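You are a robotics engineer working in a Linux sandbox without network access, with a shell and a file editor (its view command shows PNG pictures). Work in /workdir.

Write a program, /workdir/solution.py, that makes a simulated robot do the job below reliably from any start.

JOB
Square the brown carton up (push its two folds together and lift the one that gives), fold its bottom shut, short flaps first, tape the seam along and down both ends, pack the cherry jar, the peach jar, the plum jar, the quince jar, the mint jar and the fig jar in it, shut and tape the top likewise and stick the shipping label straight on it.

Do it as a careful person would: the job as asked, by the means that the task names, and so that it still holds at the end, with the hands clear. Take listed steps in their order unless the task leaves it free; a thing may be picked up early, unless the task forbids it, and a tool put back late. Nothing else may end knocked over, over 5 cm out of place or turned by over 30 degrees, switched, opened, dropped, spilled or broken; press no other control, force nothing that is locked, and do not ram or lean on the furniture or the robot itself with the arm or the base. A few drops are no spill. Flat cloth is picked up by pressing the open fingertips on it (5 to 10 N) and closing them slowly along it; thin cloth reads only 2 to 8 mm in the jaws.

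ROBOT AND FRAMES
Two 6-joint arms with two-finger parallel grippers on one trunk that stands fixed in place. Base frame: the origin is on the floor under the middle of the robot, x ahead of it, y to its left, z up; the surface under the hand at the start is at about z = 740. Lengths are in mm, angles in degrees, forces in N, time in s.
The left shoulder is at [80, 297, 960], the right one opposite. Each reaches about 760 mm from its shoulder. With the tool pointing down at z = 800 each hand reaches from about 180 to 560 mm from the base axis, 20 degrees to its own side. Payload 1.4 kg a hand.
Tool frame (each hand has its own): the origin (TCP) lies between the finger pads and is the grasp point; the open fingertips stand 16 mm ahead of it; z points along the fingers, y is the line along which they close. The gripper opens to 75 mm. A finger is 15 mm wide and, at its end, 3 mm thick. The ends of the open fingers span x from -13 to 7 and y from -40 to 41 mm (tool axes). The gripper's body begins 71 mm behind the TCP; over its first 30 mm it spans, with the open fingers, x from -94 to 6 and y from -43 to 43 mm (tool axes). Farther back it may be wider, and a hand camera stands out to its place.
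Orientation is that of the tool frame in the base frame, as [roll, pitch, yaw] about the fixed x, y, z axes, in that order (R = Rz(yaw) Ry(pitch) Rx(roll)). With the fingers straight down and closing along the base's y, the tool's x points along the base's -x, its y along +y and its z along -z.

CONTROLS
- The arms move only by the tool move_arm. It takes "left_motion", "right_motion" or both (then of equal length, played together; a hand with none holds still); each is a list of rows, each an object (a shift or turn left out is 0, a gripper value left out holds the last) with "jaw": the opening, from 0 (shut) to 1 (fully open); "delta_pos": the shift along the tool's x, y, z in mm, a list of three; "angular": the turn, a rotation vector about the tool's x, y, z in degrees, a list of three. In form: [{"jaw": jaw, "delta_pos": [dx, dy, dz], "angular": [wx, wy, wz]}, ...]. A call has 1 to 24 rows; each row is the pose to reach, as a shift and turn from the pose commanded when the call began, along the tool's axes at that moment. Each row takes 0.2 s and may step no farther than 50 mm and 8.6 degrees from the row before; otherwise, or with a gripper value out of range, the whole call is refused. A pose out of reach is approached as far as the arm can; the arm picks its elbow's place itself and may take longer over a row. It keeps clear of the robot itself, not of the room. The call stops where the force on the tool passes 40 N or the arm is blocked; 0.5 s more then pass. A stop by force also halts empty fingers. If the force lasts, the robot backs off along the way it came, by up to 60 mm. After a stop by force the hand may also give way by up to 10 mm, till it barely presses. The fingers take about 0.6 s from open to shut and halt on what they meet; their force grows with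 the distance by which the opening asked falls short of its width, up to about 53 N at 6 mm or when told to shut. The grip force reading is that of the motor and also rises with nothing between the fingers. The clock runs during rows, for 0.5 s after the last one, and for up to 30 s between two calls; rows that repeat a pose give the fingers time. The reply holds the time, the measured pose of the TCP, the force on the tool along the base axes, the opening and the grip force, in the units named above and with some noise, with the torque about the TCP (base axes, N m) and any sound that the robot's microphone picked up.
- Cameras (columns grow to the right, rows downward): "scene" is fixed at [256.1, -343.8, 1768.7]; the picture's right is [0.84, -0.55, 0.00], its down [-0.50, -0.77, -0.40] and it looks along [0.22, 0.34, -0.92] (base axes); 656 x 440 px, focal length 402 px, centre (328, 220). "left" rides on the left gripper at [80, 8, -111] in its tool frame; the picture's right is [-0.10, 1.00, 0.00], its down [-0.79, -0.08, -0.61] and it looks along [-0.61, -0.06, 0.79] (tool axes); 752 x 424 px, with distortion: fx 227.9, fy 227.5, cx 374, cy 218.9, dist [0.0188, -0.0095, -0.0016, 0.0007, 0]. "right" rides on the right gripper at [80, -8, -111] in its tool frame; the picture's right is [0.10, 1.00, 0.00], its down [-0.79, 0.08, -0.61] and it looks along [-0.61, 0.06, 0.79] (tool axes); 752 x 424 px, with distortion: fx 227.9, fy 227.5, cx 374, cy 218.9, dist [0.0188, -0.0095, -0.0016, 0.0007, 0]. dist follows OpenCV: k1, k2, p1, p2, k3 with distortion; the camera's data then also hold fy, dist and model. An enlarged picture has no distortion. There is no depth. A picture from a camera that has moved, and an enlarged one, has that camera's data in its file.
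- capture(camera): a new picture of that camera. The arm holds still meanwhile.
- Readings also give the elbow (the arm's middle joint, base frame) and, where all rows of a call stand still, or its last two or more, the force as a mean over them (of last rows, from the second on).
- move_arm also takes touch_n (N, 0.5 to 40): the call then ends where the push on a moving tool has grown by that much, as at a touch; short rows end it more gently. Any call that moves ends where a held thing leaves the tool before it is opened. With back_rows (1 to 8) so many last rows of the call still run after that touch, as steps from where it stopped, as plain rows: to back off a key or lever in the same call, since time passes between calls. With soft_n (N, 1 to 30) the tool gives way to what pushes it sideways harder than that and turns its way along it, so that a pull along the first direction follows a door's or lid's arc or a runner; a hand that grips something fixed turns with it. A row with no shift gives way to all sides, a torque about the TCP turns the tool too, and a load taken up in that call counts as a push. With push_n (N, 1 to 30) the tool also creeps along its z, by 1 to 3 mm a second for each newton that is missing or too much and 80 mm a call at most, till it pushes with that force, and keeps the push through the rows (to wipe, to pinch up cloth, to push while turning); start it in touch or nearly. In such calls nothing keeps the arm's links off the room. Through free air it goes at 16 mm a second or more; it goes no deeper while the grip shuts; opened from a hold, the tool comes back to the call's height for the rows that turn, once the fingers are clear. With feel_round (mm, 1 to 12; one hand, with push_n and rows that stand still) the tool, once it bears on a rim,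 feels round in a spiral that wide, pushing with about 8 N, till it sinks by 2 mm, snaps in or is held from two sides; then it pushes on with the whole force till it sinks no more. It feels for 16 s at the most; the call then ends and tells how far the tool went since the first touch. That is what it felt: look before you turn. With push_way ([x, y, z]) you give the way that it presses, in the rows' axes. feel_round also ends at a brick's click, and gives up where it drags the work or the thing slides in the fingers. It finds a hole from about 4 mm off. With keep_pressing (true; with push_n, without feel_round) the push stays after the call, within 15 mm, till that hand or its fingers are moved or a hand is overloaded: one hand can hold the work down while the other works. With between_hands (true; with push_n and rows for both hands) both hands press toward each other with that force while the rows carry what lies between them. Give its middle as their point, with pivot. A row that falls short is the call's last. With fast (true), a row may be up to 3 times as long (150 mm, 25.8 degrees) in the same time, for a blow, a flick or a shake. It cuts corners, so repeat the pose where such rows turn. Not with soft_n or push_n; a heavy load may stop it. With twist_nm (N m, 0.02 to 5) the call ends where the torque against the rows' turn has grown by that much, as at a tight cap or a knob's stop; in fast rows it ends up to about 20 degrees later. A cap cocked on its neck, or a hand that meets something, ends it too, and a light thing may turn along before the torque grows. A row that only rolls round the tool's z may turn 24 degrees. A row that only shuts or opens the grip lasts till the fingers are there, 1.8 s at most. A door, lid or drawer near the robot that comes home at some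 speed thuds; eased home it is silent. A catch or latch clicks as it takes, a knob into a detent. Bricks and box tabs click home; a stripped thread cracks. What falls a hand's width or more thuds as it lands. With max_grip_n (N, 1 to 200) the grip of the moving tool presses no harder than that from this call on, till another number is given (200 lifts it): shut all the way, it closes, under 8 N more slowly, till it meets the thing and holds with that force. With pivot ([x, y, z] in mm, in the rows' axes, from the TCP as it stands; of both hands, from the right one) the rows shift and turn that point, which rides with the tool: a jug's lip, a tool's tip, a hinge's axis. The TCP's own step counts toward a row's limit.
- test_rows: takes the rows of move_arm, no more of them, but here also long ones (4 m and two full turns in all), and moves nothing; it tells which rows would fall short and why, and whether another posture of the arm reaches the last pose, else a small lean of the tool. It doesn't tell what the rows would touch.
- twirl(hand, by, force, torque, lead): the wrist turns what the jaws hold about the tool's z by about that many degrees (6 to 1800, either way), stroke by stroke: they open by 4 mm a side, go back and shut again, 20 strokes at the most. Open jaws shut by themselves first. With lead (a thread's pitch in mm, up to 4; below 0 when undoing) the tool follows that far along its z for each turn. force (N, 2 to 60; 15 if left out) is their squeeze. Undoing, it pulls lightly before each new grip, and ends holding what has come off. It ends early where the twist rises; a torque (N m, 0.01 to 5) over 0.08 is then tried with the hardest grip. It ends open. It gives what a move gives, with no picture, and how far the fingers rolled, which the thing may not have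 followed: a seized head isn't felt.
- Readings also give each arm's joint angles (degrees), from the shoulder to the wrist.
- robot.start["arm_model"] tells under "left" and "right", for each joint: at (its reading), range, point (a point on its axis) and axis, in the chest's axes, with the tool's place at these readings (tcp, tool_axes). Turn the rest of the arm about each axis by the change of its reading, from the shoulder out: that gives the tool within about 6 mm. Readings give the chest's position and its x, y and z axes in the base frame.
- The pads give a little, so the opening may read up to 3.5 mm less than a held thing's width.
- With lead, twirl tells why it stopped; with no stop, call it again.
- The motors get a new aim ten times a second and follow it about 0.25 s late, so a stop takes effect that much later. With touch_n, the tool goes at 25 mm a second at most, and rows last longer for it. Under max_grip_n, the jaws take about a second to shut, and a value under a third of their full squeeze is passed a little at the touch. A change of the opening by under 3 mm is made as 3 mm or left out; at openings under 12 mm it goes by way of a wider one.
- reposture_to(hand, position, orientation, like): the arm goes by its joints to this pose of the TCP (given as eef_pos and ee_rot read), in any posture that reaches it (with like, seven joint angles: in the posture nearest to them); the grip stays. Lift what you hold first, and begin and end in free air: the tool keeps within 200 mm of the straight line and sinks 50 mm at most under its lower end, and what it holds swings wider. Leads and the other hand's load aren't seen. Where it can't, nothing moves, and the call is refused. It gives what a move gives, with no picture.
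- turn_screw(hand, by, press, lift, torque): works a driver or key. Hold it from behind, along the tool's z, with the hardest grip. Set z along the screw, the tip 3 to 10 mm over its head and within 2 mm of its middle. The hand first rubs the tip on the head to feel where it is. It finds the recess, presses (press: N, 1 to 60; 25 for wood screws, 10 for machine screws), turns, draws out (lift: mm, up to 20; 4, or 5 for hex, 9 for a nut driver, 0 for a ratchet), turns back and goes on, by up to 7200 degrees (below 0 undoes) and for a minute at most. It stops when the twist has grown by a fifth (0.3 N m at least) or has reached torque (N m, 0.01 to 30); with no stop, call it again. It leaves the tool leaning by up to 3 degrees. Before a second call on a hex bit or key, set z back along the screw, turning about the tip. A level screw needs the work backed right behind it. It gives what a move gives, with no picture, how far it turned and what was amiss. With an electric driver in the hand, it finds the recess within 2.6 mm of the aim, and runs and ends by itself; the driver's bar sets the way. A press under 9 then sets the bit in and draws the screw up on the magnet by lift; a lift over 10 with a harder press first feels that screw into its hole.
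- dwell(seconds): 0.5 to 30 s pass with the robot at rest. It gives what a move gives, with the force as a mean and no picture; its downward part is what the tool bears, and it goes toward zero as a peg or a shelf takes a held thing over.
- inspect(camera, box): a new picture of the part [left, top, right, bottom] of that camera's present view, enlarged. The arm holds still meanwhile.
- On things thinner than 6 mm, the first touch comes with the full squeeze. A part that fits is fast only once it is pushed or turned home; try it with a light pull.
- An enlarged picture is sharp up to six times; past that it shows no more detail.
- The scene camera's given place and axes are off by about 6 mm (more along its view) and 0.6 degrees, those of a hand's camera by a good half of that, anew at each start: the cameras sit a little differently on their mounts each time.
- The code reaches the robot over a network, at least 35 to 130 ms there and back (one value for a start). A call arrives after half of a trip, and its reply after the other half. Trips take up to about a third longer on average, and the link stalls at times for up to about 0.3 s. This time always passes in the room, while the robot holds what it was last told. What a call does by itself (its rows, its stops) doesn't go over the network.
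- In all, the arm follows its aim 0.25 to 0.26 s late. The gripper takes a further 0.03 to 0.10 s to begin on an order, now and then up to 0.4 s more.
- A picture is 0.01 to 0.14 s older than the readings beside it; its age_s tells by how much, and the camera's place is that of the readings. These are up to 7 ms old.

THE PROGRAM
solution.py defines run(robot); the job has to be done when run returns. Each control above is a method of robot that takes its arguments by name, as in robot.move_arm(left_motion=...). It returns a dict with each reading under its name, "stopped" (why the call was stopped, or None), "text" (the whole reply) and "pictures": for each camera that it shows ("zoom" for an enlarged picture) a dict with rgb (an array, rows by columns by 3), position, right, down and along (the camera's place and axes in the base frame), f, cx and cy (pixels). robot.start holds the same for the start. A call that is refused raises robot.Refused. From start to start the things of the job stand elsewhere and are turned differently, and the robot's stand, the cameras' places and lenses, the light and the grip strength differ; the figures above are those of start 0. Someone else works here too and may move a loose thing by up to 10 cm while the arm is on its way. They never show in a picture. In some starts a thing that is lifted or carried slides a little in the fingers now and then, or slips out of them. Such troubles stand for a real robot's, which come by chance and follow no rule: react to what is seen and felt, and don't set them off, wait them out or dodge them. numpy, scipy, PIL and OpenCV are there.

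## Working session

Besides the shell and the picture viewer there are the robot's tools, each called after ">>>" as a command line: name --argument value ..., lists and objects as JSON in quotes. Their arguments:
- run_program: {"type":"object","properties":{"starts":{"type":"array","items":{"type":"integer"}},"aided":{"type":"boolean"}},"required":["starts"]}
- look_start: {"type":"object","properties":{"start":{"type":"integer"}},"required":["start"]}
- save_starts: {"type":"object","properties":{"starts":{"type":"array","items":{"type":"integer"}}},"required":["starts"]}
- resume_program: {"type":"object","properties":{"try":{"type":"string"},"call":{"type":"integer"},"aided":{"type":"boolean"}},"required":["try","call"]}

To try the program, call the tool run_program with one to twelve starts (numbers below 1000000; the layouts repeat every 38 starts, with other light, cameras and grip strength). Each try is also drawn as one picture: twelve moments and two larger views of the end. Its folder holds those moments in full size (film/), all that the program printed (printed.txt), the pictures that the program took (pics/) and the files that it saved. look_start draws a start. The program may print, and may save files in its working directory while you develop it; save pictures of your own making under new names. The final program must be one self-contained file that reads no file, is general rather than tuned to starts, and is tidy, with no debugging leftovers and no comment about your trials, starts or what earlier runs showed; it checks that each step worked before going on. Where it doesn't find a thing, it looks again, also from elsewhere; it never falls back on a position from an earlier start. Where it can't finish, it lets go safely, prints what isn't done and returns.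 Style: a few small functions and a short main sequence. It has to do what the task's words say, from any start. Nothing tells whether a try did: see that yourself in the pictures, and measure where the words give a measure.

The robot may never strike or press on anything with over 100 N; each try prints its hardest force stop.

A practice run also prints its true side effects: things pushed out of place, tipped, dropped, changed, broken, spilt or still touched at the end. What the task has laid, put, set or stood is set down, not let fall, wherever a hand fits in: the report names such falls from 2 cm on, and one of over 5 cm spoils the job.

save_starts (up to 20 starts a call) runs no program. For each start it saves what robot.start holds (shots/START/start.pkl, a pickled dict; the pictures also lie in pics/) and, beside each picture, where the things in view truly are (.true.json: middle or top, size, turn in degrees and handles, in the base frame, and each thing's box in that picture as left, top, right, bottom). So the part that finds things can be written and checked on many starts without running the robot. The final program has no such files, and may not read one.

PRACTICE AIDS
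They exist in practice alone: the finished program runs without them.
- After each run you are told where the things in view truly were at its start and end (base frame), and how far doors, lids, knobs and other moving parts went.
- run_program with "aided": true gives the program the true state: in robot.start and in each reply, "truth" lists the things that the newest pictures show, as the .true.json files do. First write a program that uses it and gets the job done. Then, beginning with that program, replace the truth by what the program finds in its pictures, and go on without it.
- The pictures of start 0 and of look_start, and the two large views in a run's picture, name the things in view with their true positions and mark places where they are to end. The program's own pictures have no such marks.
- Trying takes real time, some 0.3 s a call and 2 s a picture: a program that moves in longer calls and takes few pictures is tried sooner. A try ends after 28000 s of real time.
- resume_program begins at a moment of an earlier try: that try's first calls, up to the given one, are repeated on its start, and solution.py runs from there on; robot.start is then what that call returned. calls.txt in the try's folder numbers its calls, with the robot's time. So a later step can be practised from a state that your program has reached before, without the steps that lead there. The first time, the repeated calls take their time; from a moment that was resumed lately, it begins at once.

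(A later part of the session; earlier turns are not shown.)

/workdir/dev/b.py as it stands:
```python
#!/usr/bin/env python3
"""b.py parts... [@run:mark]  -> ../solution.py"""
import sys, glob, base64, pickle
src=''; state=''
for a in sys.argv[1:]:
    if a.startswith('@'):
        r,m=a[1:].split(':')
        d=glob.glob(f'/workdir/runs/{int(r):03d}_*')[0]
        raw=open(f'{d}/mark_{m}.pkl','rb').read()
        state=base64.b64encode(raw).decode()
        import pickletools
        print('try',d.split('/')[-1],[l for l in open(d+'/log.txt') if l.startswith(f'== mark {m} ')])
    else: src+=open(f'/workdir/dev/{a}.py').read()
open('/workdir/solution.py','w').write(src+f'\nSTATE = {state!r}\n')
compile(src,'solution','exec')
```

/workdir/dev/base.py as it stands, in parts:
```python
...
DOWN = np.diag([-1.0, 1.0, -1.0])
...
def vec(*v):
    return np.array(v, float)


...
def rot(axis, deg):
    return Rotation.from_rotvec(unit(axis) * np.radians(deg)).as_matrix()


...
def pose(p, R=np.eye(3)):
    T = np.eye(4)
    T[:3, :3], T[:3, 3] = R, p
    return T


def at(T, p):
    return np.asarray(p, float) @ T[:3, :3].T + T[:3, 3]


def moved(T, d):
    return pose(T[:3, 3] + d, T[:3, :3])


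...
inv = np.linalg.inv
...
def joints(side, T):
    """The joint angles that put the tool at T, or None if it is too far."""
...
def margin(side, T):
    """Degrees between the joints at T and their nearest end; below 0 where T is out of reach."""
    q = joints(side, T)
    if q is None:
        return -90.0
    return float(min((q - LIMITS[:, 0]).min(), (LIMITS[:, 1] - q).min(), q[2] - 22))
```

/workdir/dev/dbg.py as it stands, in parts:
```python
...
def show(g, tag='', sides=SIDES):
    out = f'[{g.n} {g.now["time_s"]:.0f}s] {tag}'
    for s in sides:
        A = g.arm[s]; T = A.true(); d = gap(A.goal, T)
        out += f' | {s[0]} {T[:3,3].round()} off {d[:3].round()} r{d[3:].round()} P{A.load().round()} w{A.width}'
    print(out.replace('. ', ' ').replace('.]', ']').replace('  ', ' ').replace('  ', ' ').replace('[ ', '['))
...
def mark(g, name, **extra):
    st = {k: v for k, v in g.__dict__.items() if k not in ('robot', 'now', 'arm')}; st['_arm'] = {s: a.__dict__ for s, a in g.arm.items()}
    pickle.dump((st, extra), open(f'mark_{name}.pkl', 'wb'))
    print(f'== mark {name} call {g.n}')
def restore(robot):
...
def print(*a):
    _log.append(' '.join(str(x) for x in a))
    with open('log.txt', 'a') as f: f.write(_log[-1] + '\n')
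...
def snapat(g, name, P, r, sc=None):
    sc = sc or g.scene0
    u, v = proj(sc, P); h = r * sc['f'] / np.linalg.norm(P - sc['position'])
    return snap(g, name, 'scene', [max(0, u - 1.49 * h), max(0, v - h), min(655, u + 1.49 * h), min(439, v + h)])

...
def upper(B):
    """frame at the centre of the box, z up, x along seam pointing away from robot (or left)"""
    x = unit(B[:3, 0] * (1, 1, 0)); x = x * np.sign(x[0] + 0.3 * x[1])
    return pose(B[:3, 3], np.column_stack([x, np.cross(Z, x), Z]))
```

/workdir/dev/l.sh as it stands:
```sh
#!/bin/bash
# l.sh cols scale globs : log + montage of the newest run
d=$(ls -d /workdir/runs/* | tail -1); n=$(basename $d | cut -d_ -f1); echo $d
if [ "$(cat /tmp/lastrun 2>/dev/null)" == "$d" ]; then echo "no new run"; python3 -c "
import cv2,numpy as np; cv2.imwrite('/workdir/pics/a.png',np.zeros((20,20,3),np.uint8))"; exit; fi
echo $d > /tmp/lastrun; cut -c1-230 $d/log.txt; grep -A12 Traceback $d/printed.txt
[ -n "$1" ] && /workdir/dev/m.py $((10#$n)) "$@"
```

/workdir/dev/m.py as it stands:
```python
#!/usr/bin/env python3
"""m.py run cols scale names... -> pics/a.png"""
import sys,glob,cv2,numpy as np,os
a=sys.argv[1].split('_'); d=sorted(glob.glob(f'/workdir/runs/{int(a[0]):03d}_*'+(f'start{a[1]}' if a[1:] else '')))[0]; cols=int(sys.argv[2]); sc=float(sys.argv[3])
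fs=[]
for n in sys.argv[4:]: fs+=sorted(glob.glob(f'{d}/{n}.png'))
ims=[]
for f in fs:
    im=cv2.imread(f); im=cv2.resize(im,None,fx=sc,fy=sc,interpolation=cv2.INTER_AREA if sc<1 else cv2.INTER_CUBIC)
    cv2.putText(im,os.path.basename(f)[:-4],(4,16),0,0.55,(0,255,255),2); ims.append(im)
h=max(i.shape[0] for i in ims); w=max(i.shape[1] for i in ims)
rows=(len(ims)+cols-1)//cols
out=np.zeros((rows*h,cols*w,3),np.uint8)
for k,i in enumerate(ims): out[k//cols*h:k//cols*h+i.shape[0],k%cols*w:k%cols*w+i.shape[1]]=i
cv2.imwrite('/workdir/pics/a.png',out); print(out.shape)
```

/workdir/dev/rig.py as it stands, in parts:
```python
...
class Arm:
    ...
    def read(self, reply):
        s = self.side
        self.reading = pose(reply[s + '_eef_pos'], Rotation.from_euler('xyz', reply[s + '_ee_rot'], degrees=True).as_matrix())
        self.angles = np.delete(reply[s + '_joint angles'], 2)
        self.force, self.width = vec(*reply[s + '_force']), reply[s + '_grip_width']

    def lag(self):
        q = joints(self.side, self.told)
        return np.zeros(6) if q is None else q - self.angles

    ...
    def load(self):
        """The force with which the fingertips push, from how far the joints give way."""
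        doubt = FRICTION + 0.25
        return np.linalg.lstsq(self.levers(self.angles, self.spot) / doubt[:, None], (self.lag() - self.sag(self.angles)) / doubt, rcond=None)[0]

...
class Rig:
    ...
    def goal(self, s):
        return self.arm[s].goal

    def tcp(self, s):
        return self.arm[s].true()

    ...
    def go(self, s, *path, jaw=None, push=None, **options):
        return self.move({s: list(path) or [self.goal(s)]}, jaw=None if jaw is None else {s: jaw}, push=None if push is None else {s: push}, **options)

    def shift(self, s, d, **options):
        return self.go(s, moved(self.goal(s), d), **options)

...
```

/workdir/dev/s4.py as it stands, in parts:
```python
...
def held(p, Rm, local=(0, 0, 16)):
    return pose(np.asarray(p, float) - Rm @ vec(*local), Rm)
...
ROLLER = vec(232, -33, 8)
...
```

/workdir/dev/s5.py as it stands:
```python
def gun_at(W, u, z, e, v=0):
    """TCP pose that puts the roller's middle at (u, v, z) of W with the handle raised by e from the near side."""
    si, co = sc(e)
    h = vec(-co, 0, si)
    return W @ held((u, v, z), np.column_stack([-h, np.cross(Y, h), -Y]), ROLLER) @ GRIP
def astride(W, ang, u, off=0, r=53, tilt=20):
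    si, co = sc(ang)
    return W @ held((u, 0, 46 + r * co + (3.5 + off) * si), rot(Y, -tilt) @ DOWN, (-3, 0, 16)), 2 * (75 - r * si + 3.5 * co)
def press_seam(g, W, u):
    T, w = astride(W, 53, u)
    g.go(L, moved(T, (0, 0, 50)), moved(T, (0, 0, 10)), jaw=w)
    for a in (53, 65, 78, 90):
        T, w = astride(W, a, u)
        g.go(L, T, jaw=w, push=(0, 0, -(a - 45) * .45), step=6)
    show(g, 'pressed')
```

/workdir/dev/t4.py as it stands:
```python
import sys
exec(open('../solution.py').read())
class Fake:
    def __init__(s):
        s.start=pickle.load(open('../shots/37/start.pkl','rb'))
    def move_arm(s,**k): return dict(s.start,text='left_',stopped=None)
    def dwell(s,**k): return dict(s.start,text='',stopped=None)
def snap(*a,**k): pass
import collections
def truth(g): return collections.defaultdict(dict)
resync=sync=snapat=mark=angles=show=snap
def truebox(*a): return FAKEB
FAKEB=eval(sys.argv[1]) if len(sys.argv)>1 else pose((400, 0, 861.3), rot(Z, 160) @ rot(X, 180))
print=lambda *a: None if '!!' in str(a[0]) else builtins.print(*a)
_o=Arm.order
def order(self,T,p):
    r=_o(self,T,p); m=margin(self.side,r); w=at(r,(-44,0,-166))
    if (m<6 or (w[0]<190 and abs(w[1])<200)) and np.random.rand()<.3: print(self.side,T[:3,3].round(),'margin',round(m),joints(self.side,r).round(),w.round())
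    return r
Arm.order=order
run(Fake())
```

```bash
cd /workdir/dev; cat > t6.py <<'EOF'
for f in 'base rig s4 s5'.split(): exec(open(f+'.py').read())
np.set_printoptions(precision=0, suppress=True, linewidth=200)
import sys
PATH=((140,0,100),(125,49,95),(113,61,85),(0,61,80),(-113,61,75),(-125,49,35),(-125,0,25),(-125,0,55))
def grip(gam): return pose((45,0,3),rot(Y,-gam)@DOWN)
def ev(x,y,az,gam,zc,pr=False):
    global GRIP
    GRIP=grip(gam); W=pose((x,y,zc),rot(Z,az)); m=99
    for u,z,e in PATH:
        T=gun_at(W,u,z,e); k=margin(R,T); w=at(T,(-44,0,-166))
        k=min(k,(np.hypot(w[0]-60,w[1]+300)-110)/3)
        m=min(m,k)
        if pr: print(u,z,e,T[:3,3],w,joints(R,T),round(k), at(T,(85,0,-125)))
    return m
if len(sys.argv)>1: ev(*map(float,sys.argv[1:6]),True)
else:
  for zc in (861.2,789.5):
    for gam in (35,45,52):
        print('zc',zc,'gam',gam, 'pick',[round(margin(R,pose((360+dx,-281,761),rot(Z,10+da))@grip(gam))) for dx in (-100,0,100) for da in (-30,30)])
        for az in (-45,-30,-15,0,15,30,45,60,75):
            r=[(ev(x,y,az,gam,zc),x,y) for x in range(340,581,30) for y in range(-120,161,40)]
            print('  ',az,[(round(a),b,c) for a,b,c in sorted(r)[::-1][:4]], sum(a>4 for a,b,c in r))
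EOF
python3 t6.py
```

```text
zc 861.2 gam 35 pick [11, 12, 34, 35, 60, 62]
   -45 [(-42, 550, -120), (-44, 520, -120), (-45, 550, -80), (-46, 490, -120)] 0
   -30 [(-33, 460, -120), (-36, 430, -120), (-38, 460, -80), (-39, 400, -120)] 0
   -15 [(-26, 400, -80), (-31, 370, -120), (-31, 400, -40), (-31, 370, -80)] 0
   0 [(-90, 580, 160), (-90, 580, 120), (-90, 580, 80), (-90, 580, 40)] 0
   15 [(-90, 580, 160), (-90, 580, 120), (-90, 580, 80), (-90, 580, 40)] 0
   30 [(-90, 580, 160), (-90, 580, 120), (-90, 580, 80), (-90, 580, 40)] 0
   45 [(-90, 580, 160), (-90, 580, 120), (-90, 580, 80), (-90, 580, 40)] 0
   60 [(-90, 580, 160), (-90, 580, 120), (-90, 580, 80), (-90, 580, 40)] 0
   75 [(-90, 580, 160), (-90, 580, 120), (-90, 580, 80), (-90, 580, 40)] 0
zc 861.2 gam 45 pick [3, 5, 25, 28, 50, 53]
   -45 [(-48, 490, -120), (-49, 520, -80), (-51, 340, -80), (-52, 490, -80)] 0
   -30 [(-41, 430, -120), (-44, 430, -80), (-46, 430, -40), (-49, 430, 0)] 0
   -15 [(-42, 370, 0), (-42, 370, -40), (-43, 370, 40), (-48, 340, 40)] 0
   0 [(-90, 580, 160), (-90, 580, 120), (-90, 580, 80), (-90, 580, 40)] 0
   15 [(-90, 580, 160), (-90, 580, 120), (-90, 580, 80), (-90, 580, 40)] 0
   30 [(-90, 580, 160), (-90, 580, 120), (-90, 580, 80), (-90, 580, 40)] 0
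   45 [(-90, 580, 160), (-90, 580, 120), (-90, 580, 80), (-90, 580, 40)] 0
   60 [(-90, 580, 160), (-90, 580, 120), (-90, 580, 80), (-90, 580, 40)] 0
   75 [(-90, 580, 160), (-90, 580, 120), (-90, 580, 80), (-90, 580, 40)] 0
zc 861.2 gam 52 pick [-2, 1, 20, 23, 45, 48]
   -45 [(-51, 340, -120), (-51, 340, -80), (-53, 370, -40), (-54, 370, -80)] 0
   -30 [(-54, 340, -120), (-56, 400, -120), (-56, 340, 120), (-57, 340, 80)] 0
   -15 [(-55, 340, -40), (-56, 340, -80), (-57, 340, -120), (-61, 340, 0)] 0
   0 [(-90, 580, 160), (-90, 580, 120), (-90, 580, 80), (-90, 580, 40)] 0
   15 [(-90, 580, 160), (-90, 580, 120), (-90, 580, 80), (-90, 580, 40)] 0
   30 [(-90, 580, 160), (-90, 580, 120), (-90, 580, 80), (-90, 580, 40)] 0
   45 [(-90, 580, 160), (-90, 580, 120), (-90, 580, 80), (-90, 580, 40)] 0
   60 [(-90, 580, 160), (-90, 580, 120), (-90, 580, 80), (-90, 580, 40)] 0
   75 [(-90, 580, 160), (-90, 580, 120), (-90, 580, 80), (-90, 580, 40)] 0
zc 789.5 gam 35 pick [11, 12, 34, 35, 60, 62]
   -45 [(-42, 550, -120), (-44, 580, -80), (-44, 520, -120), (-45, 550, -80)] 0
   -30 [(-31, 490, -120), (-33, 460, -120), (-35, 490, -80), (-36, 430, -120)] 0
   -15 [(-21, 400, -120), (-26, 400, -80), (-28, 430, -40), (-31, 370, -120)] 0
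   0 [(-22, 340, -40), (-24, 340, 0), (-29, 340, 40), (-31, 340, -80)] 0
   15 [(-90, 580, 160), (-90, 580, 120), (-90, 580, 80), (-90, 580, 40)] 0
   30 [(-90, 580, 160), (-90, 580, 120), (-90, 580, 80), (-90, 580, 40)] 0
   45 [(-90, 580, 160), (-90, 580, 120), (-90, 580, 80), (-90, 580, 40)] 0
   60 [(-90, 580, 160), (-90, 580, 120), (-90, 580, 80), (-90, 580, 40)] 0
   75 [(-90, 580, 160), (-90, 580, 120), (-90, 580, 80), (-90, 580, 40)] 0
zc 789.5 gam 45 pick [3, 5, 25, 28, 50, 53]
   -45 [(-45, 520, -120), (-47, 550, -80), (-48, 490, -120), (-49, 520, -80)] 0
   -30 [(-35, 460, -120), (-39, 460, -80), (-41, 430, -120), (-42, 460, -40)] 0
   -15 [(-33, 400, -80), (-34, 400, -40), (-36, 400, 0), (-39, 400, 40)] 0
   0 [(-51, 340, -80), (-90, 580, 160), (-90, 580, 120), (-90, 580, 80)] 0
   15 [(-90, 580, 160), (-90, 580, 120), (-90, 580, 80), (-90, 580, 40)] 0
   30 [(-90, 580, 160), (-90, 580, 120), (-90, 580, 80), (-90, 580, 40)] 0
   45 [(-90, 580, 160), (-90, 580, 120), (-90, 580, 80), (-90, 580, 40)] 0
   60 [(-90, 580, 160), (-90, 580, 120), (-90, 580, 80), (-90, 580, 40)] 0
   75 [(-90, 580, 160), (-90, 580, 120), (-90, 580, 80), (-90, 580, 40)] 0
zc 789.5 gam 52 pick [-2, 1, 20, 23, 45, 48]
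   -45 [(-51, 340, -120), (-51, 340, -80), (-52, 520, -80), (-53, 370, -40)] 0
   -30 [(-54, 340, -120), (-56, 400, -120), (-56, 430, 40), (-56, 340, 120)] 0
   -15 [(-50, 370, 40), (-53, 370, -120), (-54, 340, 120), (-55, 370, 0)] 0
   0 [(-90, 580, 160), (-90, 580, 120), (-90, 580, 80), (-90, 580, 40)] 0
   15 [(-90, 580, 160), (-90, 580, 120), (-90, 580, 80), (-90, 580, 40)] 0
   30 [(-90, 580, 160), (-90, 580, 120), (-90, 580, 80), (-90, 580, 40)] 0
   45 [(-90, 580, 160), (-90, 580, 120), (-90, 580, 80), (-90, 580, 40)] 0
   60 [(-90, 580, 160), (-90, 580, 120), (-90, 580, 80), (-90, 580, 40)] 0
   75 [(-90, 580, 160), (-90, 580, 120), (-90, 580, 80), (-90, 580, 40)] 0
```

```bash
cd /workdir/dev; python3 t6.py 400 -60 -15 45 861;  python3 t6.py 400 -60 -15 0 861; python3 -c "
exec(open('base.py').read())
np.set_printoptions(precision=0, suppress=True)
import pickle
print(pickle.load(open('../shots/37/start.pkl','rb'))['arm_model']['right'])
"
```

```text
140 0 100 [ 599. -108. 1039.] [ 575. -256. 1124.] None -90 [ 617. -142. 1186.]
125 49 95 [ 570. -100. 1093.] [ 538. -246. 1179.] None -90 [ 575. -131. 1241.]
113 61 85 [ 526.  -89. 1111.] [ 481. -230. 1197.] [  9.  30.  56.  67.  52. 122.] -4 [ 507. -113. 1259.]
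0 61 80 [ 401.  -55. 1112.] [ 348. -195. 1197.] [ 20.  -1.  98.  48.  59. 131.] -13 [ 369.  -76. 1258.]
-113 61 75 [ 276.  -22. 1111.] [ 216. -159. 1194.] [ 42. -25. 118.  42.  77. 146.] -28 [ 232.  -39. 1255.]
-125 49 35 [ 151.   12. 1044.] [  44. -113. 1094.] [ 95. -31. 145.  17. 142. 151.] -33 [  26.   16. 1129.]
-125 0 25 [130.  17. 970.] [  16. -106. 1006.] [103. -16. 158. -10. 154. 148.] -30 [  -7.   25. 1033.]
-125 0 55 [ 203.   -2. 1033.] [ 117. -133. 1104.] [ 71. -35. 145.  19. 111. 151.] -33 [ 113.   -7. 1155.]
140 0 100 [ 599. -108. 1039.] [ 549. -267.  996.] [   4.   46.   93.  -49.   19. -170.] -52 [ 581. -233. 1123.]
125 49 95 [ 570. -100. 1093.] [ 523. -260. 1050.] [   5.   35.   99.  -44.   20. -175.] -57 [ 544. -223. 1178.]
113 61 85 [ 526.  -89. 1111.] [ 487. -250. 1067.] [  7.  27. 108. -44.  22. 175.] -57 [ 487. -208. 1196.]
0 61 80 [ 401.  -55. 1112.] [ 366. -217. 1069.] [ 15.   5. 136. -52.  30. 170.] -52 [ 355. -172. 1196.]
-113 61 75 [ 276.  -22. 1111.] [ 244. -185. 1069.] [ 32. -19. 157. -48.  47. 165.] -47 [ 223. -137. 1193.]
-125 49 35 [ 151.   12. 1044.] [ 143. -158. 1019.] [ 60. -23. 173. -61.  75. 125.] -7 [  51.  -91. 1093.]
-125 0 25 [130.  17. 970.] [ 126. -153.  951.] [  66.   25.  179. -114.   81.  115.] -26 [  24.  -83. 1006.]
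-125 0 55 [ 203.   -2. 1033.] [ 184. -169.  997.] [ 46.  -6. 173. -77.  61. 145.] -27 [ 124. -110. 1103.]
{'at': [49.06, 27.03, 0.0, 74.32, 78.28, 89.64, 48.53], 'range': [[-148.0, 173.0], [-88.0, 118.0], [0.0, 0.0], [2.0, 175.0], [-88.0, 88.0], [2.0, 178.0], [-118.0, 118.0]], 'point': [[60.0, -300.0, -40.9], [73.1, -284.9, 0.0], [73.1, -284.9, 0.0], [151.7, -194.3, 235.2], [316.8, -3.9, 245.8], [343.0, 26.3, 172.0], [317.1, -3.2, 136.5]], 'axis': [[0.0, 0.0, 1.0], [-0.7554, 0.6552, 0.0], [0.0, 0.0, 0.0], [-0.7554, 0.6552, 0.0], [-0.7554, 0.6552, 0.0], [-0.6552, -0.7554, -0.0066], [-0.0005, 0.0091, -1.0]], 'slides': [False, False, False, False, False, False, False], 'tcp': [273.1, -2.4, 5.5], 'tool_axes': [[-1.0, -0.0093, 0.0004], [-0.0093, 0.9999, 0.0091], [-0.0005, 0.0091, -1.0]]}
```

```bash
cd /workdir/dev
cat > e9.py <<'EOF'
def run(robot):
    g, ex = restore(robot); W = ex['W']
    A = g.arm[R]
    g.go(R, moved(g.goal(R), (0, 0, 30)), step=25); l1 = A.lag(); g.shift(R, (0, 0, 30)); g.shift(R, (0, 0, -30)); l2 = A.lag(); print('lags', l1.round(2).tolist(), l2.round(2).tolist())
    snapat(g, 'h0', at(g.tcp(R), (-215, -20, -20)), 50)
    A.spot = vec(-232, -33, -8); A.burden = (1.5, vec(-115, 10, -8))
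    press_seam(g, W, -30); W = upper(truebox(g, 'b0'))
    def flat(u, v, az): return W @ held((u, v, 0), rot(Z, az), ROLLER) @ GRIP
    look = lambda n, u, v: (snapat(g, n, at(W, (u, v, 0)), 90), show(g, n, [R]))
    P = lambda u, v: W[:3, :3] @ vec(u, v, 0)
    g.go(R, flat(0, -130, 70), flat(-80, -110, 80)); look('t0', -50, -90)
    mark(g, 'near', W=W)
    g.go(R, flat(-80, -90.5, 80), push=P(0, 5), step=4); look('t1', -50, -90)
    g.go(R, flat(-50, -90.5, 80), push=P(2, 5), step=5); look('t2', -30, -90)
    g.go(R, flat(20, -90.5, 80), step=10); look('t3', 0, -90)
    mark(g, 'mid', W=W)
    for az in (65, 55, 45, 35):
        g.go(R, flat(20, -90.5, az), step=10); look(f'u{90-az}', 0, -90)
    g.go(R, flat(40, -130, 45), push=P(0, 0), step=10); look('v', 0, -90)
    print(g.now['truth'])
EOF
./b.py base rig calv dbg s4 s5 e9 @32:gun; python3 t4.py | cut -c1-200
```

```text
try 032_start37 ['== mark gun call 126\n']
lags [-45.14, -9.77, 33.87, -26.17, 0.02, -56.0] [-45.14, -9.18, 34.23, -28.6, 0.02, -55.96]
right [ 154. -244.  853.] margin 23 [ 42. -25. 152.  45.  88. -21.] [ 173. -199. 1028.]Traceback (most recent call last):
  File "/workdir/dev/t4.py", line 21, in <module>
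    run(Fake())
    ~~~^^^^^^^^
  File "<string>", line 451, in run
KeyError: 'truth'
```

>>> resume_program --try "032_start37" --call 126 --aided true

```text
start 37: the program ran to its end; ended at 343 s after 28 calls; force stops 0; side effects: post carton back bottom is still touched; post carton front bottom is still touched; post tape gun is still touched; picture: runs/034_start37/film.png
truly, at the start (base frame, mm): brown carton middle [440.0, 110.0, 742.0], turned -90.0 degrees; cherry jar middle [634.0, 268.0, 770.0], turned 34.0 degrees; brown carton inside top [400.0, 110.0, 818.0], turned -90.0 degrees; peach jar middle [479.0, 336.0, 770.0], turned -90.0 degrees; plum jar middle [425.0, 478.0, 770.0], turned -170.0 degrees; quince jar middle [345.0, 316.0, 770.0], turned 68.0 degrees; mint jar middle [628.0, 180.0, 770.0], turned 109.0 degrees; fig jar middle [629.0, 368.0, 770.0], turned 34.0 degrees; shipping label middle [525.0, -390.0, 815.0], turned -90.0 degrees; brown carton back bottom flap middle [356.0, -40.0, 751.0], turned to 0.0 degrees (shut 90.0, open 0.0); brown carton right bottom flap middle [360.0, -75.0, 744.0], turned to -0.0 degrees (shut 90.0, open 0.0); brown carton left bottom flap middle [360.0, 145.0, 748.0], turned to 0.0 degrees (shut 90.0, open 0.0); brown carton front bottom flap middle [356.0, 110.0, 742.0], turned to 0.0 degrees (shut 90.0, open 0.0); brown carton back wall middle [440.0, -40.0, 751.0], turned to 178.0 degrees (shut 90.0, open 0.0); brown carton right wall middle [440.0, -75.0, 744.0], turned to 2.0 degrees (shut 90.0, open 0.0); brown carton left wall middle [440.0, 145.0, 748.0], turned to 2.0 degrees (shut 90.0, open 0.0)
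truly, at the end (base frame, mm): brown carton middle [460.0, 52.0, 861.0], turned 159.0 degrees; cherry jar middle [634.0, 268.0, 770.0], turned 34.0 degrees; brown carton inside top [433.0, -20.0, 901.0], turned 159.0 degrees; peach jar middle [479.0, 336.0, 770.0], turned -90.0 degrees; plum jar middle [425.0, 478.0, 770.0], turned -170.0 degrees; quince jar middle [345.0, 316.0, 770.0], turned 68.0 degrees; mint jar middle [628.0, 180.0, 770.0], turned 109.0 degrees; fig jar middle [629.0, 368.0, 770.0], turned 34.0 degrees; shipping label middle [525.0, -390.0, 815.0], turned -90.0 degrees; brown carton right bottom flap middle [364.0, 6.0, 903.0], turned to 90.0 degrees (shut 90.0, open 0.0); brown carton front bottom flap middle [447.0, 16.0, 908.0], turned to 89.1 degrees (shut 90.0, open 0.0); brown carton back bottom flap middle [420.0, -56.0, 907.0], turned to 90.3 degrees (shut 90.0, open 0.0); brown carton right wall middle [329.0, 19.0, 861.0], turned to 89.8 degrees (shut 90.0, open 0.0); brown carton back wall middle [406.0, -92.0, 861.0], turned to 90.2 degrees (shut 90.0, open 0.0); brown carton left bottom flap middle [502.0, -46.0, 903.0], turned to 90.0 degrees (shut 90.0, open 0.0); red tape gun middle [261.0, -137.0, 858.0], turned 20.0 degrees
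truly, parts that move: brown carton back bottom flap turns from 90 (shut) to 0 (open) degrees: 0 at the start, -1.2 to 90.3 on the way, 90.3 at the end; brown carton right bottom flap turns from 90 (shut) to 0 (open) degrees: -0 at the start, -0 to 90.2 on the way, 90 at the end; brown carton left bottom flap turns from 90 (shut) to 0 (open) degrees: 0 at the start, 0 to 90.2 on the way, 90 at the end; brown carton front bottom flap turns from 90 (shut) to 0 (open) degrees: 0 at the start, -0.2 to 90.3 on the way, 89.1 at the end; brown carton back wall turns from 90 (shut) to 0 (open) degrees: 178 at the start, 90.2 to 178 on the way, 90.2 at the end; brown carton right wall turns from 90 (shut) to 0 (open) degrees: 2 at the start, 2 to 89.8 on the way, 89.8 at the end; brown carton left wall turns from 90 (shut) to 0 (open) degrees: 2 at the start, 2 to 89.8 on the way, 89.8 at the end; brown carton left top flap turns from 90 (shut) to 0 (open) degrees: 0 at the start, 0 to 0 on the way, 0 at the end
```

```bash
cd /workdir/dev; ./l.sh 3 0.8 h0 't?' 'u*' v
```

```text
/workdir/runs/034_start37
lags [-0.04, -0.37, -0.43, -0.27, -0.28, -0.4] [-0.24, -0.18, 0.23, -2.9, -0.28, -0.36]
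[135 326s] pressed | l [397 -8 921] off [2 3 -3] r[1 -1 -1] P[0 0 -15] w44.2 | r [356 -285 868] off [-4 -4 -3] r[-2 1 1] P[2 0 -0] w21.8
       bbf:90 bw:90 fbf:90 lbf:90 lw:90 rbf:90 rtf:-0 rw:90 [('bro', [459.0, 47.0, 861.0], 159.0, 90)]
       box [431.5 -24.8 861.1] x [ 94. -35.  -0.] z [  -0.    0. -100.]
   >> ["right hand out of reach, approached as far as the arm can: row 10 (row 10: the arm would meet the robot's body; short by 18.0 mm and 4.0 degrees)"]
[138 329s] t0 | r [199 -297 855] off [0 0 0] r[0 0 0] P[0 0 -1] w21.8
== mark near call 138
   >> ["right hand out of reach, approached as far as the arm can: row 1 (row 1: the arm would meet the robot's body; short by 10.0 mm and 2.0 degrees)"]
[140 330s] t1 | r [198 -297 855] off [0 0 0] r[0 0 0] P[-0 -0 -0] w21.8
[142 332s] t2 | r [203 -268 853] off [-3 6 -0] r[1 0 -5] P[8 11 -7] w21.8
[144 334s] t3 | r [266 -294 846] off [-5 5 -7] r[3 1 -4] P[7 11 -6] w21.8
== mark mid call 144
[146 336s] u25 | r [220 -245 851] off [-9 10 -2] r[3 2 -3] P[2 2 1] w21.8
   >> ["right hand out of reach, approached as far as the arm can: row 5 (row 5: the arm would meet the robot's body; short by 5.0 mm and 1.0 degrees)"]
[148 338s] u35 | r [215 -226 852] off [0 0 0] r[0 0 0] P[0 0 -1] w21.8
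[150 339s] u45 | r [217 -194 858] off [24 -12 5] r[-4 -6 4] P[15 3 -20] w21.8
[152 341s] u55 | r [207 -171 864] off [21 -29 11] r[-8 -6 8] P[33 2 -32] w20.7
   >> ["right hand out of reach, approached as far as the arm can: row 8 (row 8: the arm would meet the robot's body; short by 8.0 mm and 1.0 degrees)"]
[154 343s] v | r [180 -184 860] off [0 0 0] r[0 0 0] P[0 -0 -1] w21.8
[{'name': 'brown carton', 'centre': [460.0, 52.0, 861.0], 'size': [220.0, 91.0, 4.0], 'yaw': 159.0, 'tilt': 90, 'foot_top_z': [816.0, 907.0]}, {'name': 'cherry jar', 'centre': [634.0, 268.0, 770.0], 'size': [50.0, 50.0, 61.0], 'ya
(1408, 1575, 3)
```

View /workdir/pics/a.png

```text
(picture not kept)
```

```bash
cd /workdir/dev; cat > e9.py <<'EOF'
def run(robot):
    g, ex = restore(robot); W = ex['W']
    A = g.arm[R]
    A.spot = vec(-232, -33, -8); A.burden = (2.0, vec(-115, 10, -8))
    press_seam(g, W, -30); W = upper(truebox(g, 'b0'))
    def flat(u, v, az): return W @ held((u, v, 0), rot(Z, az), ROLLER) @ GRIP
    def look(n, u, v):
        snapat(g, n, at(W, (u, v, 0)), 90); snap(g, 'c' + n, R)
        t = truth(g).get('red tape gun', {})
        print(n, 'roller', at(inv(W) @ g.tcp(R), A.spot), 'P', W[:3, :3].T @ A.load(), 'lag', A.lag(), t.get('centre'), t.get('yaw'), truth(g)['brown carton']['centre'])
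    P = lambda u, v: W[:3, :3] @ vec(u, v, 0)
    g.go(R, flat(60, -160, 70), flat(0, -115, 100)); look('t0', 30, -90)
    mark(g, 'near', W=W)
    for k, v in enumerate((-100, -90, -80, -70, -62)):
        g.go(R, flat(0, v, 100), step=4); look(f't{k+1}', 30, -90)
    g.go(R, flat(40, -62, 100), step=5); look('u1', 30, -90)
    g.go(R, flat(80, -62, 100), step=5); look('u2', 30, -90)
    mark(g, 'mid', W=W)
    g.go(R, flat(80, -130, 80), step=10); look('v', 30, -90)
EOF
./b.py base rig calv dbg s4 s5 e9 @32:gun
```

```text
try 032_start37 ['== mark gun call 126\n']
```

>>> resume_program --try "032_start37" --call 126 --aided true

```text
start 37: the program ran to its end; ended at 343 s after 33 calls; force stops 0; side effects: post carton back bottom is still touched; post carton front bottom is still touched; post tape gun is still touched; picture: runs/035_start37/film.png
truly, at the start (base frame, mm): brown carton middle [440.0, 110.0, 742.0], turned -90.0 degrees; cherry jar middle [634.0, 268.0, 770.0], turned 34.0 degrees; brown carton inside top [400.0, 110.0, 818.0], turned -90.0 degrees; peach jar middle [479.0, 336.0, 770.0], turned -90.0 degrees; plum jar middle [425.0, 478.0, 770.0], turned -170.0 degrees; quince jar middle [345.0, 316.0, 770.0], turned 68.0 degrees; mint jar middle [628.0, 180.0, 770.0], turned 109.0 degrees; fig jar middle [629.0, 368.0, 770.0], turned 34.0 degrees; shipping label middle [525.0, -390.0, 815.0], turned -90.0 degrees; brown carton back bottom flap middle [356.0, -40.0, 751.0], turned to 0.0 degrees (shut 90.0, open 0.0); brown carton right bottom flap middle [360.0, -75.0, 744.0], turned to -0.0 degrees (shut 90.0, open 0.0); brown carton left bottom flap middle [360.0, 145.0, 748.0], turned to 0.0 degrees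 (shut 90.0, open 0.0); brown carton front bottom flap middle [356.0, 110.0, 742.0], turned to 0.0 degrees (shut 90.0, open 0.0); brown carton back wall middle [440.0, -40.0, 751.0], turned to 178.0 degrees (shut 90.0, open 0.0); brown carton right wall middle [440.0, -75.0, 744.0], turned to 2.0 degrees (shut 90.0, open 0.0); brown carton left wall middle [440.0, 145.0, 748.0], turned to 2.0 degrees (shut 90.0, open 0.0)
truly, at the end (base frame, mm): brown carton middle [460.0, 48.0, 861.0], turned 159.0 degrees; cherry jar middle [634.0, 268.0, 770.0], turned 34.0 degrees; brown carton inside top [433.0, -23.0, 901.0], turned 159.0 degrees; peach jar middle [479.0, 336.0, 770.0], turned -90.0 degrees; plum jar middle [425.0, 478.0, 770.0], turned -170.0 degrees; quince jar middle [345.0, 316.0, 770.0], turned 68.0 degrees; mint jar middle [628.0, 180.0, 770.0], turned 109.0 degrees; fig jar middle [629.0, 368.0, 770.0], turned 34.0 degrees; shipping label middle [525.0, -390.0, 815.0], turned -90.0 degrees; brown carton right bottom flap middle [363.0, 2.0, 903.0], turned to 90.1 degrees (shut 90.0, open 0.0); brown carton front bottom flap middle [446.0, 13.0, 907.0], turned to 89.7 degrees (shut 90.0, open 0.0); brown carton back bottom flap middle [418.0, -60.0, 907.0], turned to 90.3 degrees (shut 90.0, open 0.0); brown carton right wall middle [328.0, 16.0, 861.0], turned to 89.7 degrees (shut 90.0, open 0.0); brown carton back wall middle [405.0, -95.0, 861.0], turned to 90.3 degrees (shut 90.0, open 0.0); brown carton left bottom flap middle [501.0, -49.0, 903.0], turned to 90.2 degrees (shut 90.0, open 0.0); red tape gun middle [349.0, -276.0, 859.0], turned 59.0 degrees
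truly, parts that move: brown carton back bottom flap turns from 90 (shut) to 0 (open) degrees: 0 at the start, 0 to 90.3 on the way, 90.3 at the end; brown carton right bottom flap turns from 90 (shut) to 0 (open) degrees: -0 at the start, -0 to 90.1 on the way, 90.1 at the end; brown carton left bottom flap turns from 90 (shut) to 0 (open) degrees: 0 at the start, 0 to 90.2 on the way, 90.2 at the end; brown carton front bottom flap turns from 90 (shut) to 0 (open) degrees: 0 at the start, 0 to 89.8 on the way, 89.7 at the end; brown carton back wall turns from 90 (shut) to 0 (open) degrees: 178 at the start, 90.2 to 178 on the way, 90.3 at the end; brown carton right wall turns from 90 (shut) to 0 (open) degrees: 2 at the start, 2 to 89.8 on the way, 89.7 at the end; brown carton left wall turns from 90 (shut) to 0 (open) degrees: 2 at the start, 2 to 2 on the way, 2 at the end; brown carton back top flap turns from 90 (shut) to 0 (open) degrees: 1.5 at the start, 1.5 to 1.5 on the way, 1.5 at the end
```

```bash
cd /workdir/dev; ./l.sh 3 0.7 t0 t3 t5 'u?' v ct5 cu2 cv
```

```text
/workdir/runs/035_start37
[131 324s] pressed | l [395 -9 920] off [-0 3 -5] r[1 -1 -1] P[0 0 -15] w43.7 | r [348 -286 843] off [-12 -5 2] r[-2 3 1] P[-0 0 1] w21.8
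       bbf:90 bw:90 fbf:90 lbf:90 rbf:90 rw:90 [('bro', [459.0, 48.0, 861.0], 159.0, 90)]
       box [431.8 -24.2 861. ] x [ 94. -35.  -0.] z [   0.    0. -100.]
t0 roller [   4.6 -120.9   -6.1] P [-0.8  2.3 -1.2] lag [ 0.1  0.2 -0.4  0.  -1.  -1.3] [317.0, -265.0, 861.0] 80.0 [459.0, 47.0, 861.0]
== mark near call 135
t1 roller [   2.2 -103.3   -7.4] P [-0.  -2.9  3. ] lag [-0.2  0.2 -0.5  0.4 -1.1  0.5] [323.0, -250.0, 860.0] 79.0 [459.0, 47.0, 861.0]
t2 roller [  3.6 -93.9  -6.7] P [-0.1 -0.8  1.1] lag [-0.   0.2 -0.5  0.5 -1.1  0.4] [326.0, -241.0, 860.0] 79.0 [459.0, 47.0, 861.0]
t3 roller [  0.4 -93.5 -15.4] P [-0.1  2.   1.3] lag [ 0.2 -0.2 -0.3 -0.8 -2.5  0.3] [324.0, -238.0, 858.0] 79.0 [460.0, 49.0, 861.0]
t4 roller [ -1.2 -88.9 -19. ] P [-0.4  3.2  2. ] lag [ 0.1  0.3 -0.7 -1.2 -3.7 -0.2] [323.0, -232.0, 857.0] 78.0 [461.0, 53.0, 861.0]
t5 roller [ -1.6 -84.7 -21.5] P [-0.3  4.9  1.6] lag [ 0.2  0.2 -0.8 -1.9 -4.3 -0.2] [324.0, -228.0, 857.0] 78.0 [463.0, 57.0, 861.0]
u1 roller [ 30.2 -85.3 -22.3] P [-0.2  4.7  1.6] lag [ 0.2 -0.2 -0.3 -2.1 -4.2 -0.1] [360.0, -243.0, 857.0] 81.0 [463.0, 57.0, 861.0]
u2 roller [ 69.9 -85.2 -23.7] P [-0.3  3.1  3.3] lag [ 0.2 -0.1 -0.7 -1.4 -4.4 -0.1] [397.0, -257.0, 856.0] 81.0 [463.0, 57.0, 861.0]
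== mark mid call 156
v roller [  85.4 -139.1   -7.8] P [-0.5 -1.3  2.8] lag [ 0.  -0.4 -0.1 -0.6 -1.7  0.8] [349.0, -276.0, 859.0] 59.0 [460.0, 48.0, 861.0]
(924, 1578, 3)
```

View /workdir/pics/a.png

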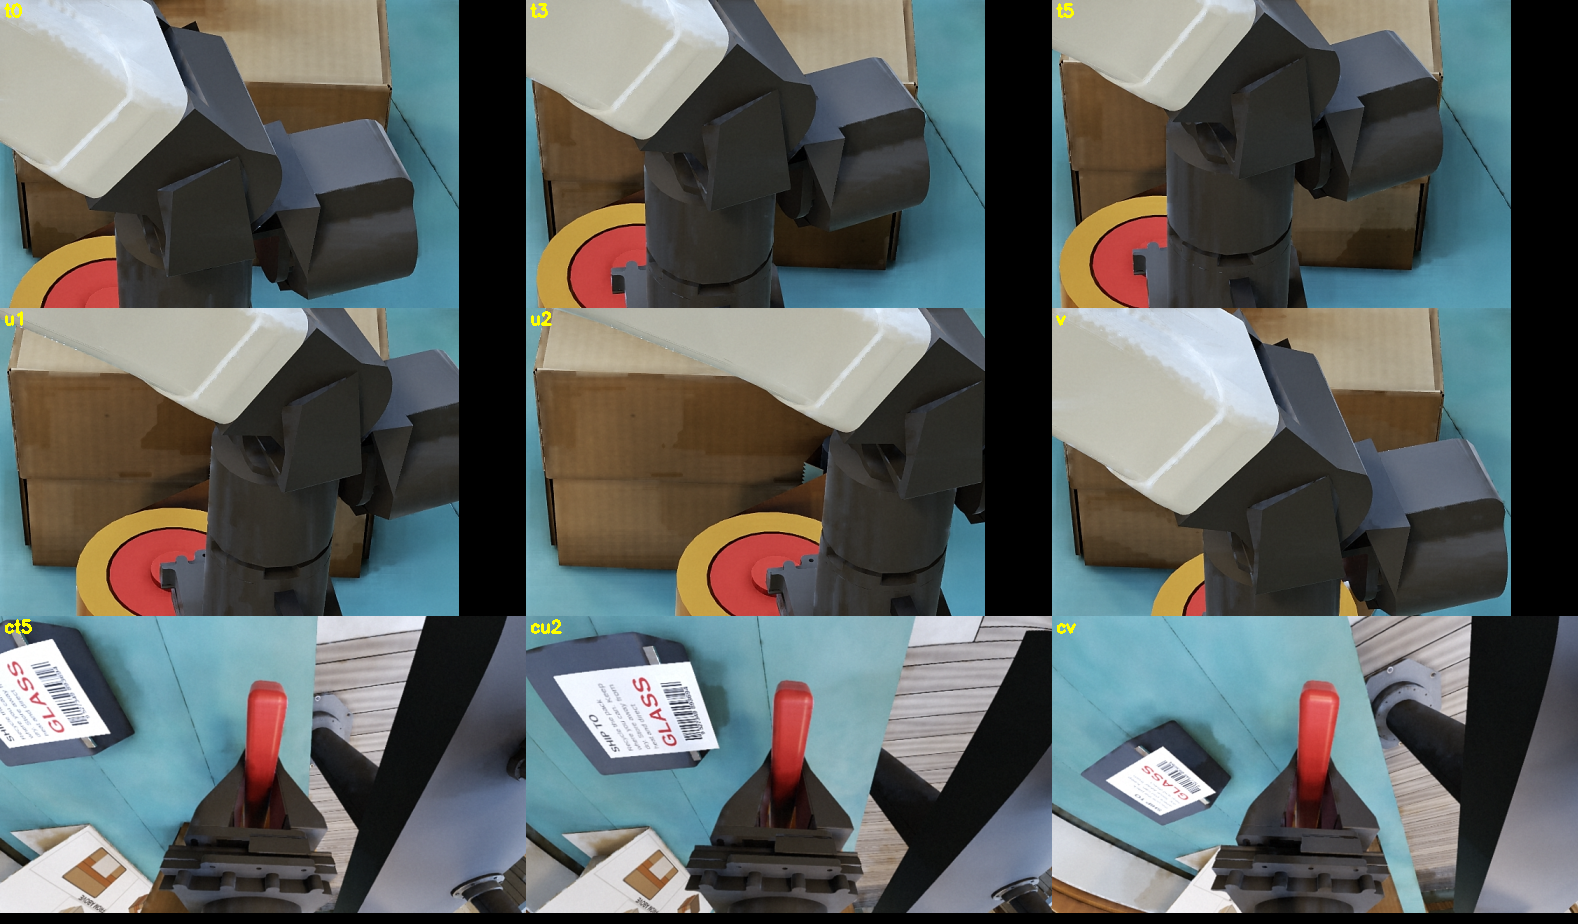

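```bash
cd /workdir/dev
cat > t6.py <<'EOF'
for f in 'base rig s4 s5'.split(): exec(open(f+'.py').read())
np.set_printoptions(precision=0, suppress=True, linewidth=200)
import sys
def ik(T):
    w=T[:3,:3]@vec(-44,0,-166.3)+T[:3,3]-(60,-300,960); az=np.arctan2(w[1],w[0]); c,s=np.cos(az),np.sin(az)
    Rz=np.array([[c,s,0],[-s,c,0],[0,0,1]]); Rm=Rz@T[:3,:3]; w=Rz@w; n=np.hypot(Rm[0,2],Rm[2,2]); ux,uz=Rm[0,2]/n,Rm[2,2]/n
    r,h=w[0]-74*ux-20,w[2]-74*uz; fore=252.24; cc=(r*r+h*h-264**2-fore**2)/(2*264*fore)
    if abs(cc)>1: return -90
    b=np.arccos(cc); q2=np.degrees(np.arctan2(r,h)-np.arctan2(fore*np.sin(b),264+fore*cc)); q3=np.degrees(b)+13.76
    pitch=np.degrees(np.arctan2(-ux,-uz)); lean=np.degrees(np.arcsin(Rm[1,2])); q4=(pitch-q2-q3+360)%360-180
    roll=np.degrees(np.arccos(np.clip(-(Rm[0,0]*-uz+Rm[2,0]*ux),-1,1)))
    return min(88-abs(q4),175-q3,q3-25,80-abs(lean),118-roll,q2+88,118-q2)
PATH=((140,0,95),(125,49,92),(0,61,80),(-113,61,75),(-125,49,35),(-125,0,30),(-125,0,55))
def body(p):
    return max(p[0]-190, p[2]-1000 if abs(p[1])<200 else -99, abs(p[1])-450)/3 
def ev(x,y,az,zc,GR,loc):
    W=pose((x,y,zc),rot(Z,az)); m=99
    for P in loc:
        T=W@P; w=T[:3,:3]@vec(-44,0,-166.3)+T[:3,3]; cam=T[:3,:3]@vec(85,0,-125)+T[:3,3]
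        m=min(m,ik(T),body(w),body(cam+(40,0,40)),(min(w[2],cam[2]+20)-830)/3)
        if m<-5: break
    return m
res=[]
for ax,A in (('y',np.eye(3)),('z',rot(X,90))):
  for th in range(-180,180,22):
    for flip in (0,180):
        Rm=A@rot(Y,-th)@DOWN@rot(Z,flip)
        if Rm[0,2]<-.55: continue
        GRIP=pose((45,0,8),Rm); loc=[gun_at(np.eye(4),*p) for p in PATH]; out=[]
        for zc in (861.2,789.5):
            r=[(ev(x,y,az,zc,GRIP,loc),x,y,az) for x in range(400,541,35) for y in range(-120,121,60) for az in range(-180,180,15)]
            out.append(max(r))
        if min(out)[0]>-3: print(ax,th,flip,'toolz',Rm[:,2]*10,'toolx',Rm[:,0]*10,[tuple(round(v) for v in o) for o in out],flush=True)
EOF
time python3 t6.py
```

```text
y -180 0 toolz [-0.  0. 10.] toolx [10.  0.  0.] [(36, 540, 60, 120), (20, 540, 120, 135)]
y -158 0 toolz [-4.  0.  9.] toolx [9. 0. 4.] [(16, 540, 120, 135), (6, 540, 120, 135)]
y -26 180 toolz [-4.  0. -9.] toolx [ 9.  0. -4.] [(15, 540, 120, -45), (6, 540, 120, -45)]
y -4 180 toolz [ -1.   0. -10.] toolx [10.  0. -1.] [(35, 540, -120, -75), (18, 540, -60, -75)]
y 18 180 toolz [  3.   0. -10.] toolx [10.  0.  3.] [(18, 540, -120, -75), (18, 540, -120, -75)]
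y 40 180 toolz [ 6.  0. -8.] toolx [8. 0. 6.] [(13, 505, -120, -60), (15, 540, -120, -60)]
y 128 0 toolz [8. 0. 6.] toolx [ 6.  0. -8.] [(0, 400, -120, 105), (14, 435, -120, 90)]
y 150 0 toolz [5. 0. 9.] toolx [ 9.  0. -5.] [(22, 470, -120, 90), (28, 435, -60, 90)]
y 172 0 toolz [ 1.  0. 10.] toolx [10.  0. -1.] [(40, 540, -60, 105), (23, 540, 120, 120)]
real	0m5.100s
user	0m5.126s
sys	0m0.060s
```

```bash
cd /workdir/dev; sed -i '/^res=\[\]/,$d' t6.py; cat >> t6.py <<'EOF'
for gam in (-10,0,10,20,28):
    GRIP=pose((55,0,3),rot(Y,-gam)@DOWN@rot(Z,180)); loc=[gun_at(np.eye(4),*p) for p in PATH]
    for az in (-50,-40,-30,-20,-10):
        out=[]
        for zc in (861.2,789.5):
            r=[]
            for x in range(400,561,20):
              for y in range(-120,121,30):
                m=ev(x,y,az,zc,GRIP,loc)
                if m>0: m=min(m,margin(L,astride(pose((x,y,zc),rot(Z,az)),90,-60,tilt=28)[0]))
                r.append((m,x,y))
            out.append([tuple(round(v) for v in o) for o in sorted(r)[::-1][:3]])
        print(gam,az,out)
EOF
python3 t6.py
```

```text
-10 -50 [[(22, 560, 120), (22, 560, 90), (22, 560, 60)], [(15, 560, 120), (15, 560, 90), (15, 560, 60)]]
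-10 -40 [[(18, 560, 120), (18, 560, 90), (18, 560, 60)], [(15, 560, 120), (15, 560, 90), (13, 560, 60)]]
-10 -30 [[(13, 560, 30), (11, 560, 60), (10, 560, 0)], [(10, 540, 120), (9, 560, 90), (7, 540, 90)]]
-10 -20 [[(5, 520, 30), (5, 520, 60), (2, 520, 0)], [(-2, 500, 120), (-3, 520, 90), (-4, 500, 90)]]
-10 -10 [[(-3, 480, 30), (-4, 480, 60), (-4, 480, 0)], [(-5, 400, -90), (-6, 480, -90), (-6, 460, 120)]]
0 -50 [[(18, 560, 120), (18, 560, 90), (18, 560, 60)], [(18, 560, 120), (18, 560, 90), (18, 560, 60)]]
0 -40 [[(12, 560, 120), (12, 560, 90), (12, 560, 60)], [(12, 560, 120), (12, 560, 90), (12, 560, 60)]]
0 -30 [[(10, 560, -30), (10, 560, -60), (8, 560, -90)], [(10, 560, 60), (9, 560, 30), (5, 560, 0)]]
0 -20 [[(0, 520, 0), (0, 520, -30), (0, 520, -60)], [(-2, 520, 60), (-2, 520, 30), (-5, 460, -120)]]
0 -10 [[(0, 480, 0), (0, 480, -30), (0, 460, 60)], [(-5, 500, -120), (-7, 420, -60), (-7, 460, -90)]]
10 -50 [[(15, 560, 90), (15, 560, 60), (15, 560, 30)], [(15, 560, 90), (15, 560, 60), (15, 560, 30)]]
10 -40 [[(8, 560, 60), (8, 560, 30), (8, 560, 0)], [(8, 560, 120), (8, 560, 90), (8, 560, 60)]]
10 -30 [[(5, 520, 60), (5, 520, 30), (5, 520, 0)], [(2, 560, -60), (1, 560, -30), (-1, 560, -90)]]
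10 -20 [[(5, 480, 60), (5, 480, 30), (5, 480, 0)], [(-7, 520, -60), (-15, 500, 60), (-15, 500, 30)]]
10 -10 [[(5, 440, 30), (5, 440, 0), (5, 440, -30)], [(-5, 420, -90), (-6, 400, -90), (-19, 460, 60)]]
20 -50 [[(14, 560, 60), (14, 560, 30), (14, 560, 0)], [(14, 560, 90), (14, 560, 60), (14, 560, 30)]]
20 -40 [[(9, 540, -60), (9, 520, 60), (9, 520, 30)], [(6, 560, 60), (6, 560, 30), (6, 560, 0)]]
20 -30 [[(9, 480, 60), (9, 480, 30), (9, 480, 0)], [(-13, 520, 60), (-13, 520, 30), (-13, 520, 0)]]
20 -20 [[(9, 440, 30), (9, 440, 0), (9, 440, -30)], [(-15, 480, 30), (-15, 480, 0), (-15, 480, -30)]]
20 -10 [[(0, 400, 30), (0, 400, 0), (0, 400, -30)], [(-8, 440, 0), (-15, 440, -30), (-15, 420, 90)]]
28 -50 [[(12, 540, -30), (12, 540, -60), (12, 540, -90)], [(15, 560, 60), (15, 560, 30), (15, 560, 0)]]
28 -40 [[(12, 500, -30), (12, 500, -60), (12, 480, 30)], [(-2, 540, 30), (-2, 540, 0), (-2, 540, -30)]]
28 -30 [[(8, 460, -30), (8, 460, -60), (8, 460, -90)], [(-7, 500, 30), (-12, 500, 0), (-12, 500, -30)]]
28 -20 [[(3, 420, -30), (3, 420, -60), (3, 400, 60)], [(-6, 460, -60), (-8, 440, 90), (-12, 460, -30)]]
28 -10 [[(-90, 560, 120), (-90, 560, 90), (-90, 560, 60)], [(-12, 400, 60), (-12, 400, 30), (-12, 400, 0)]]
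```

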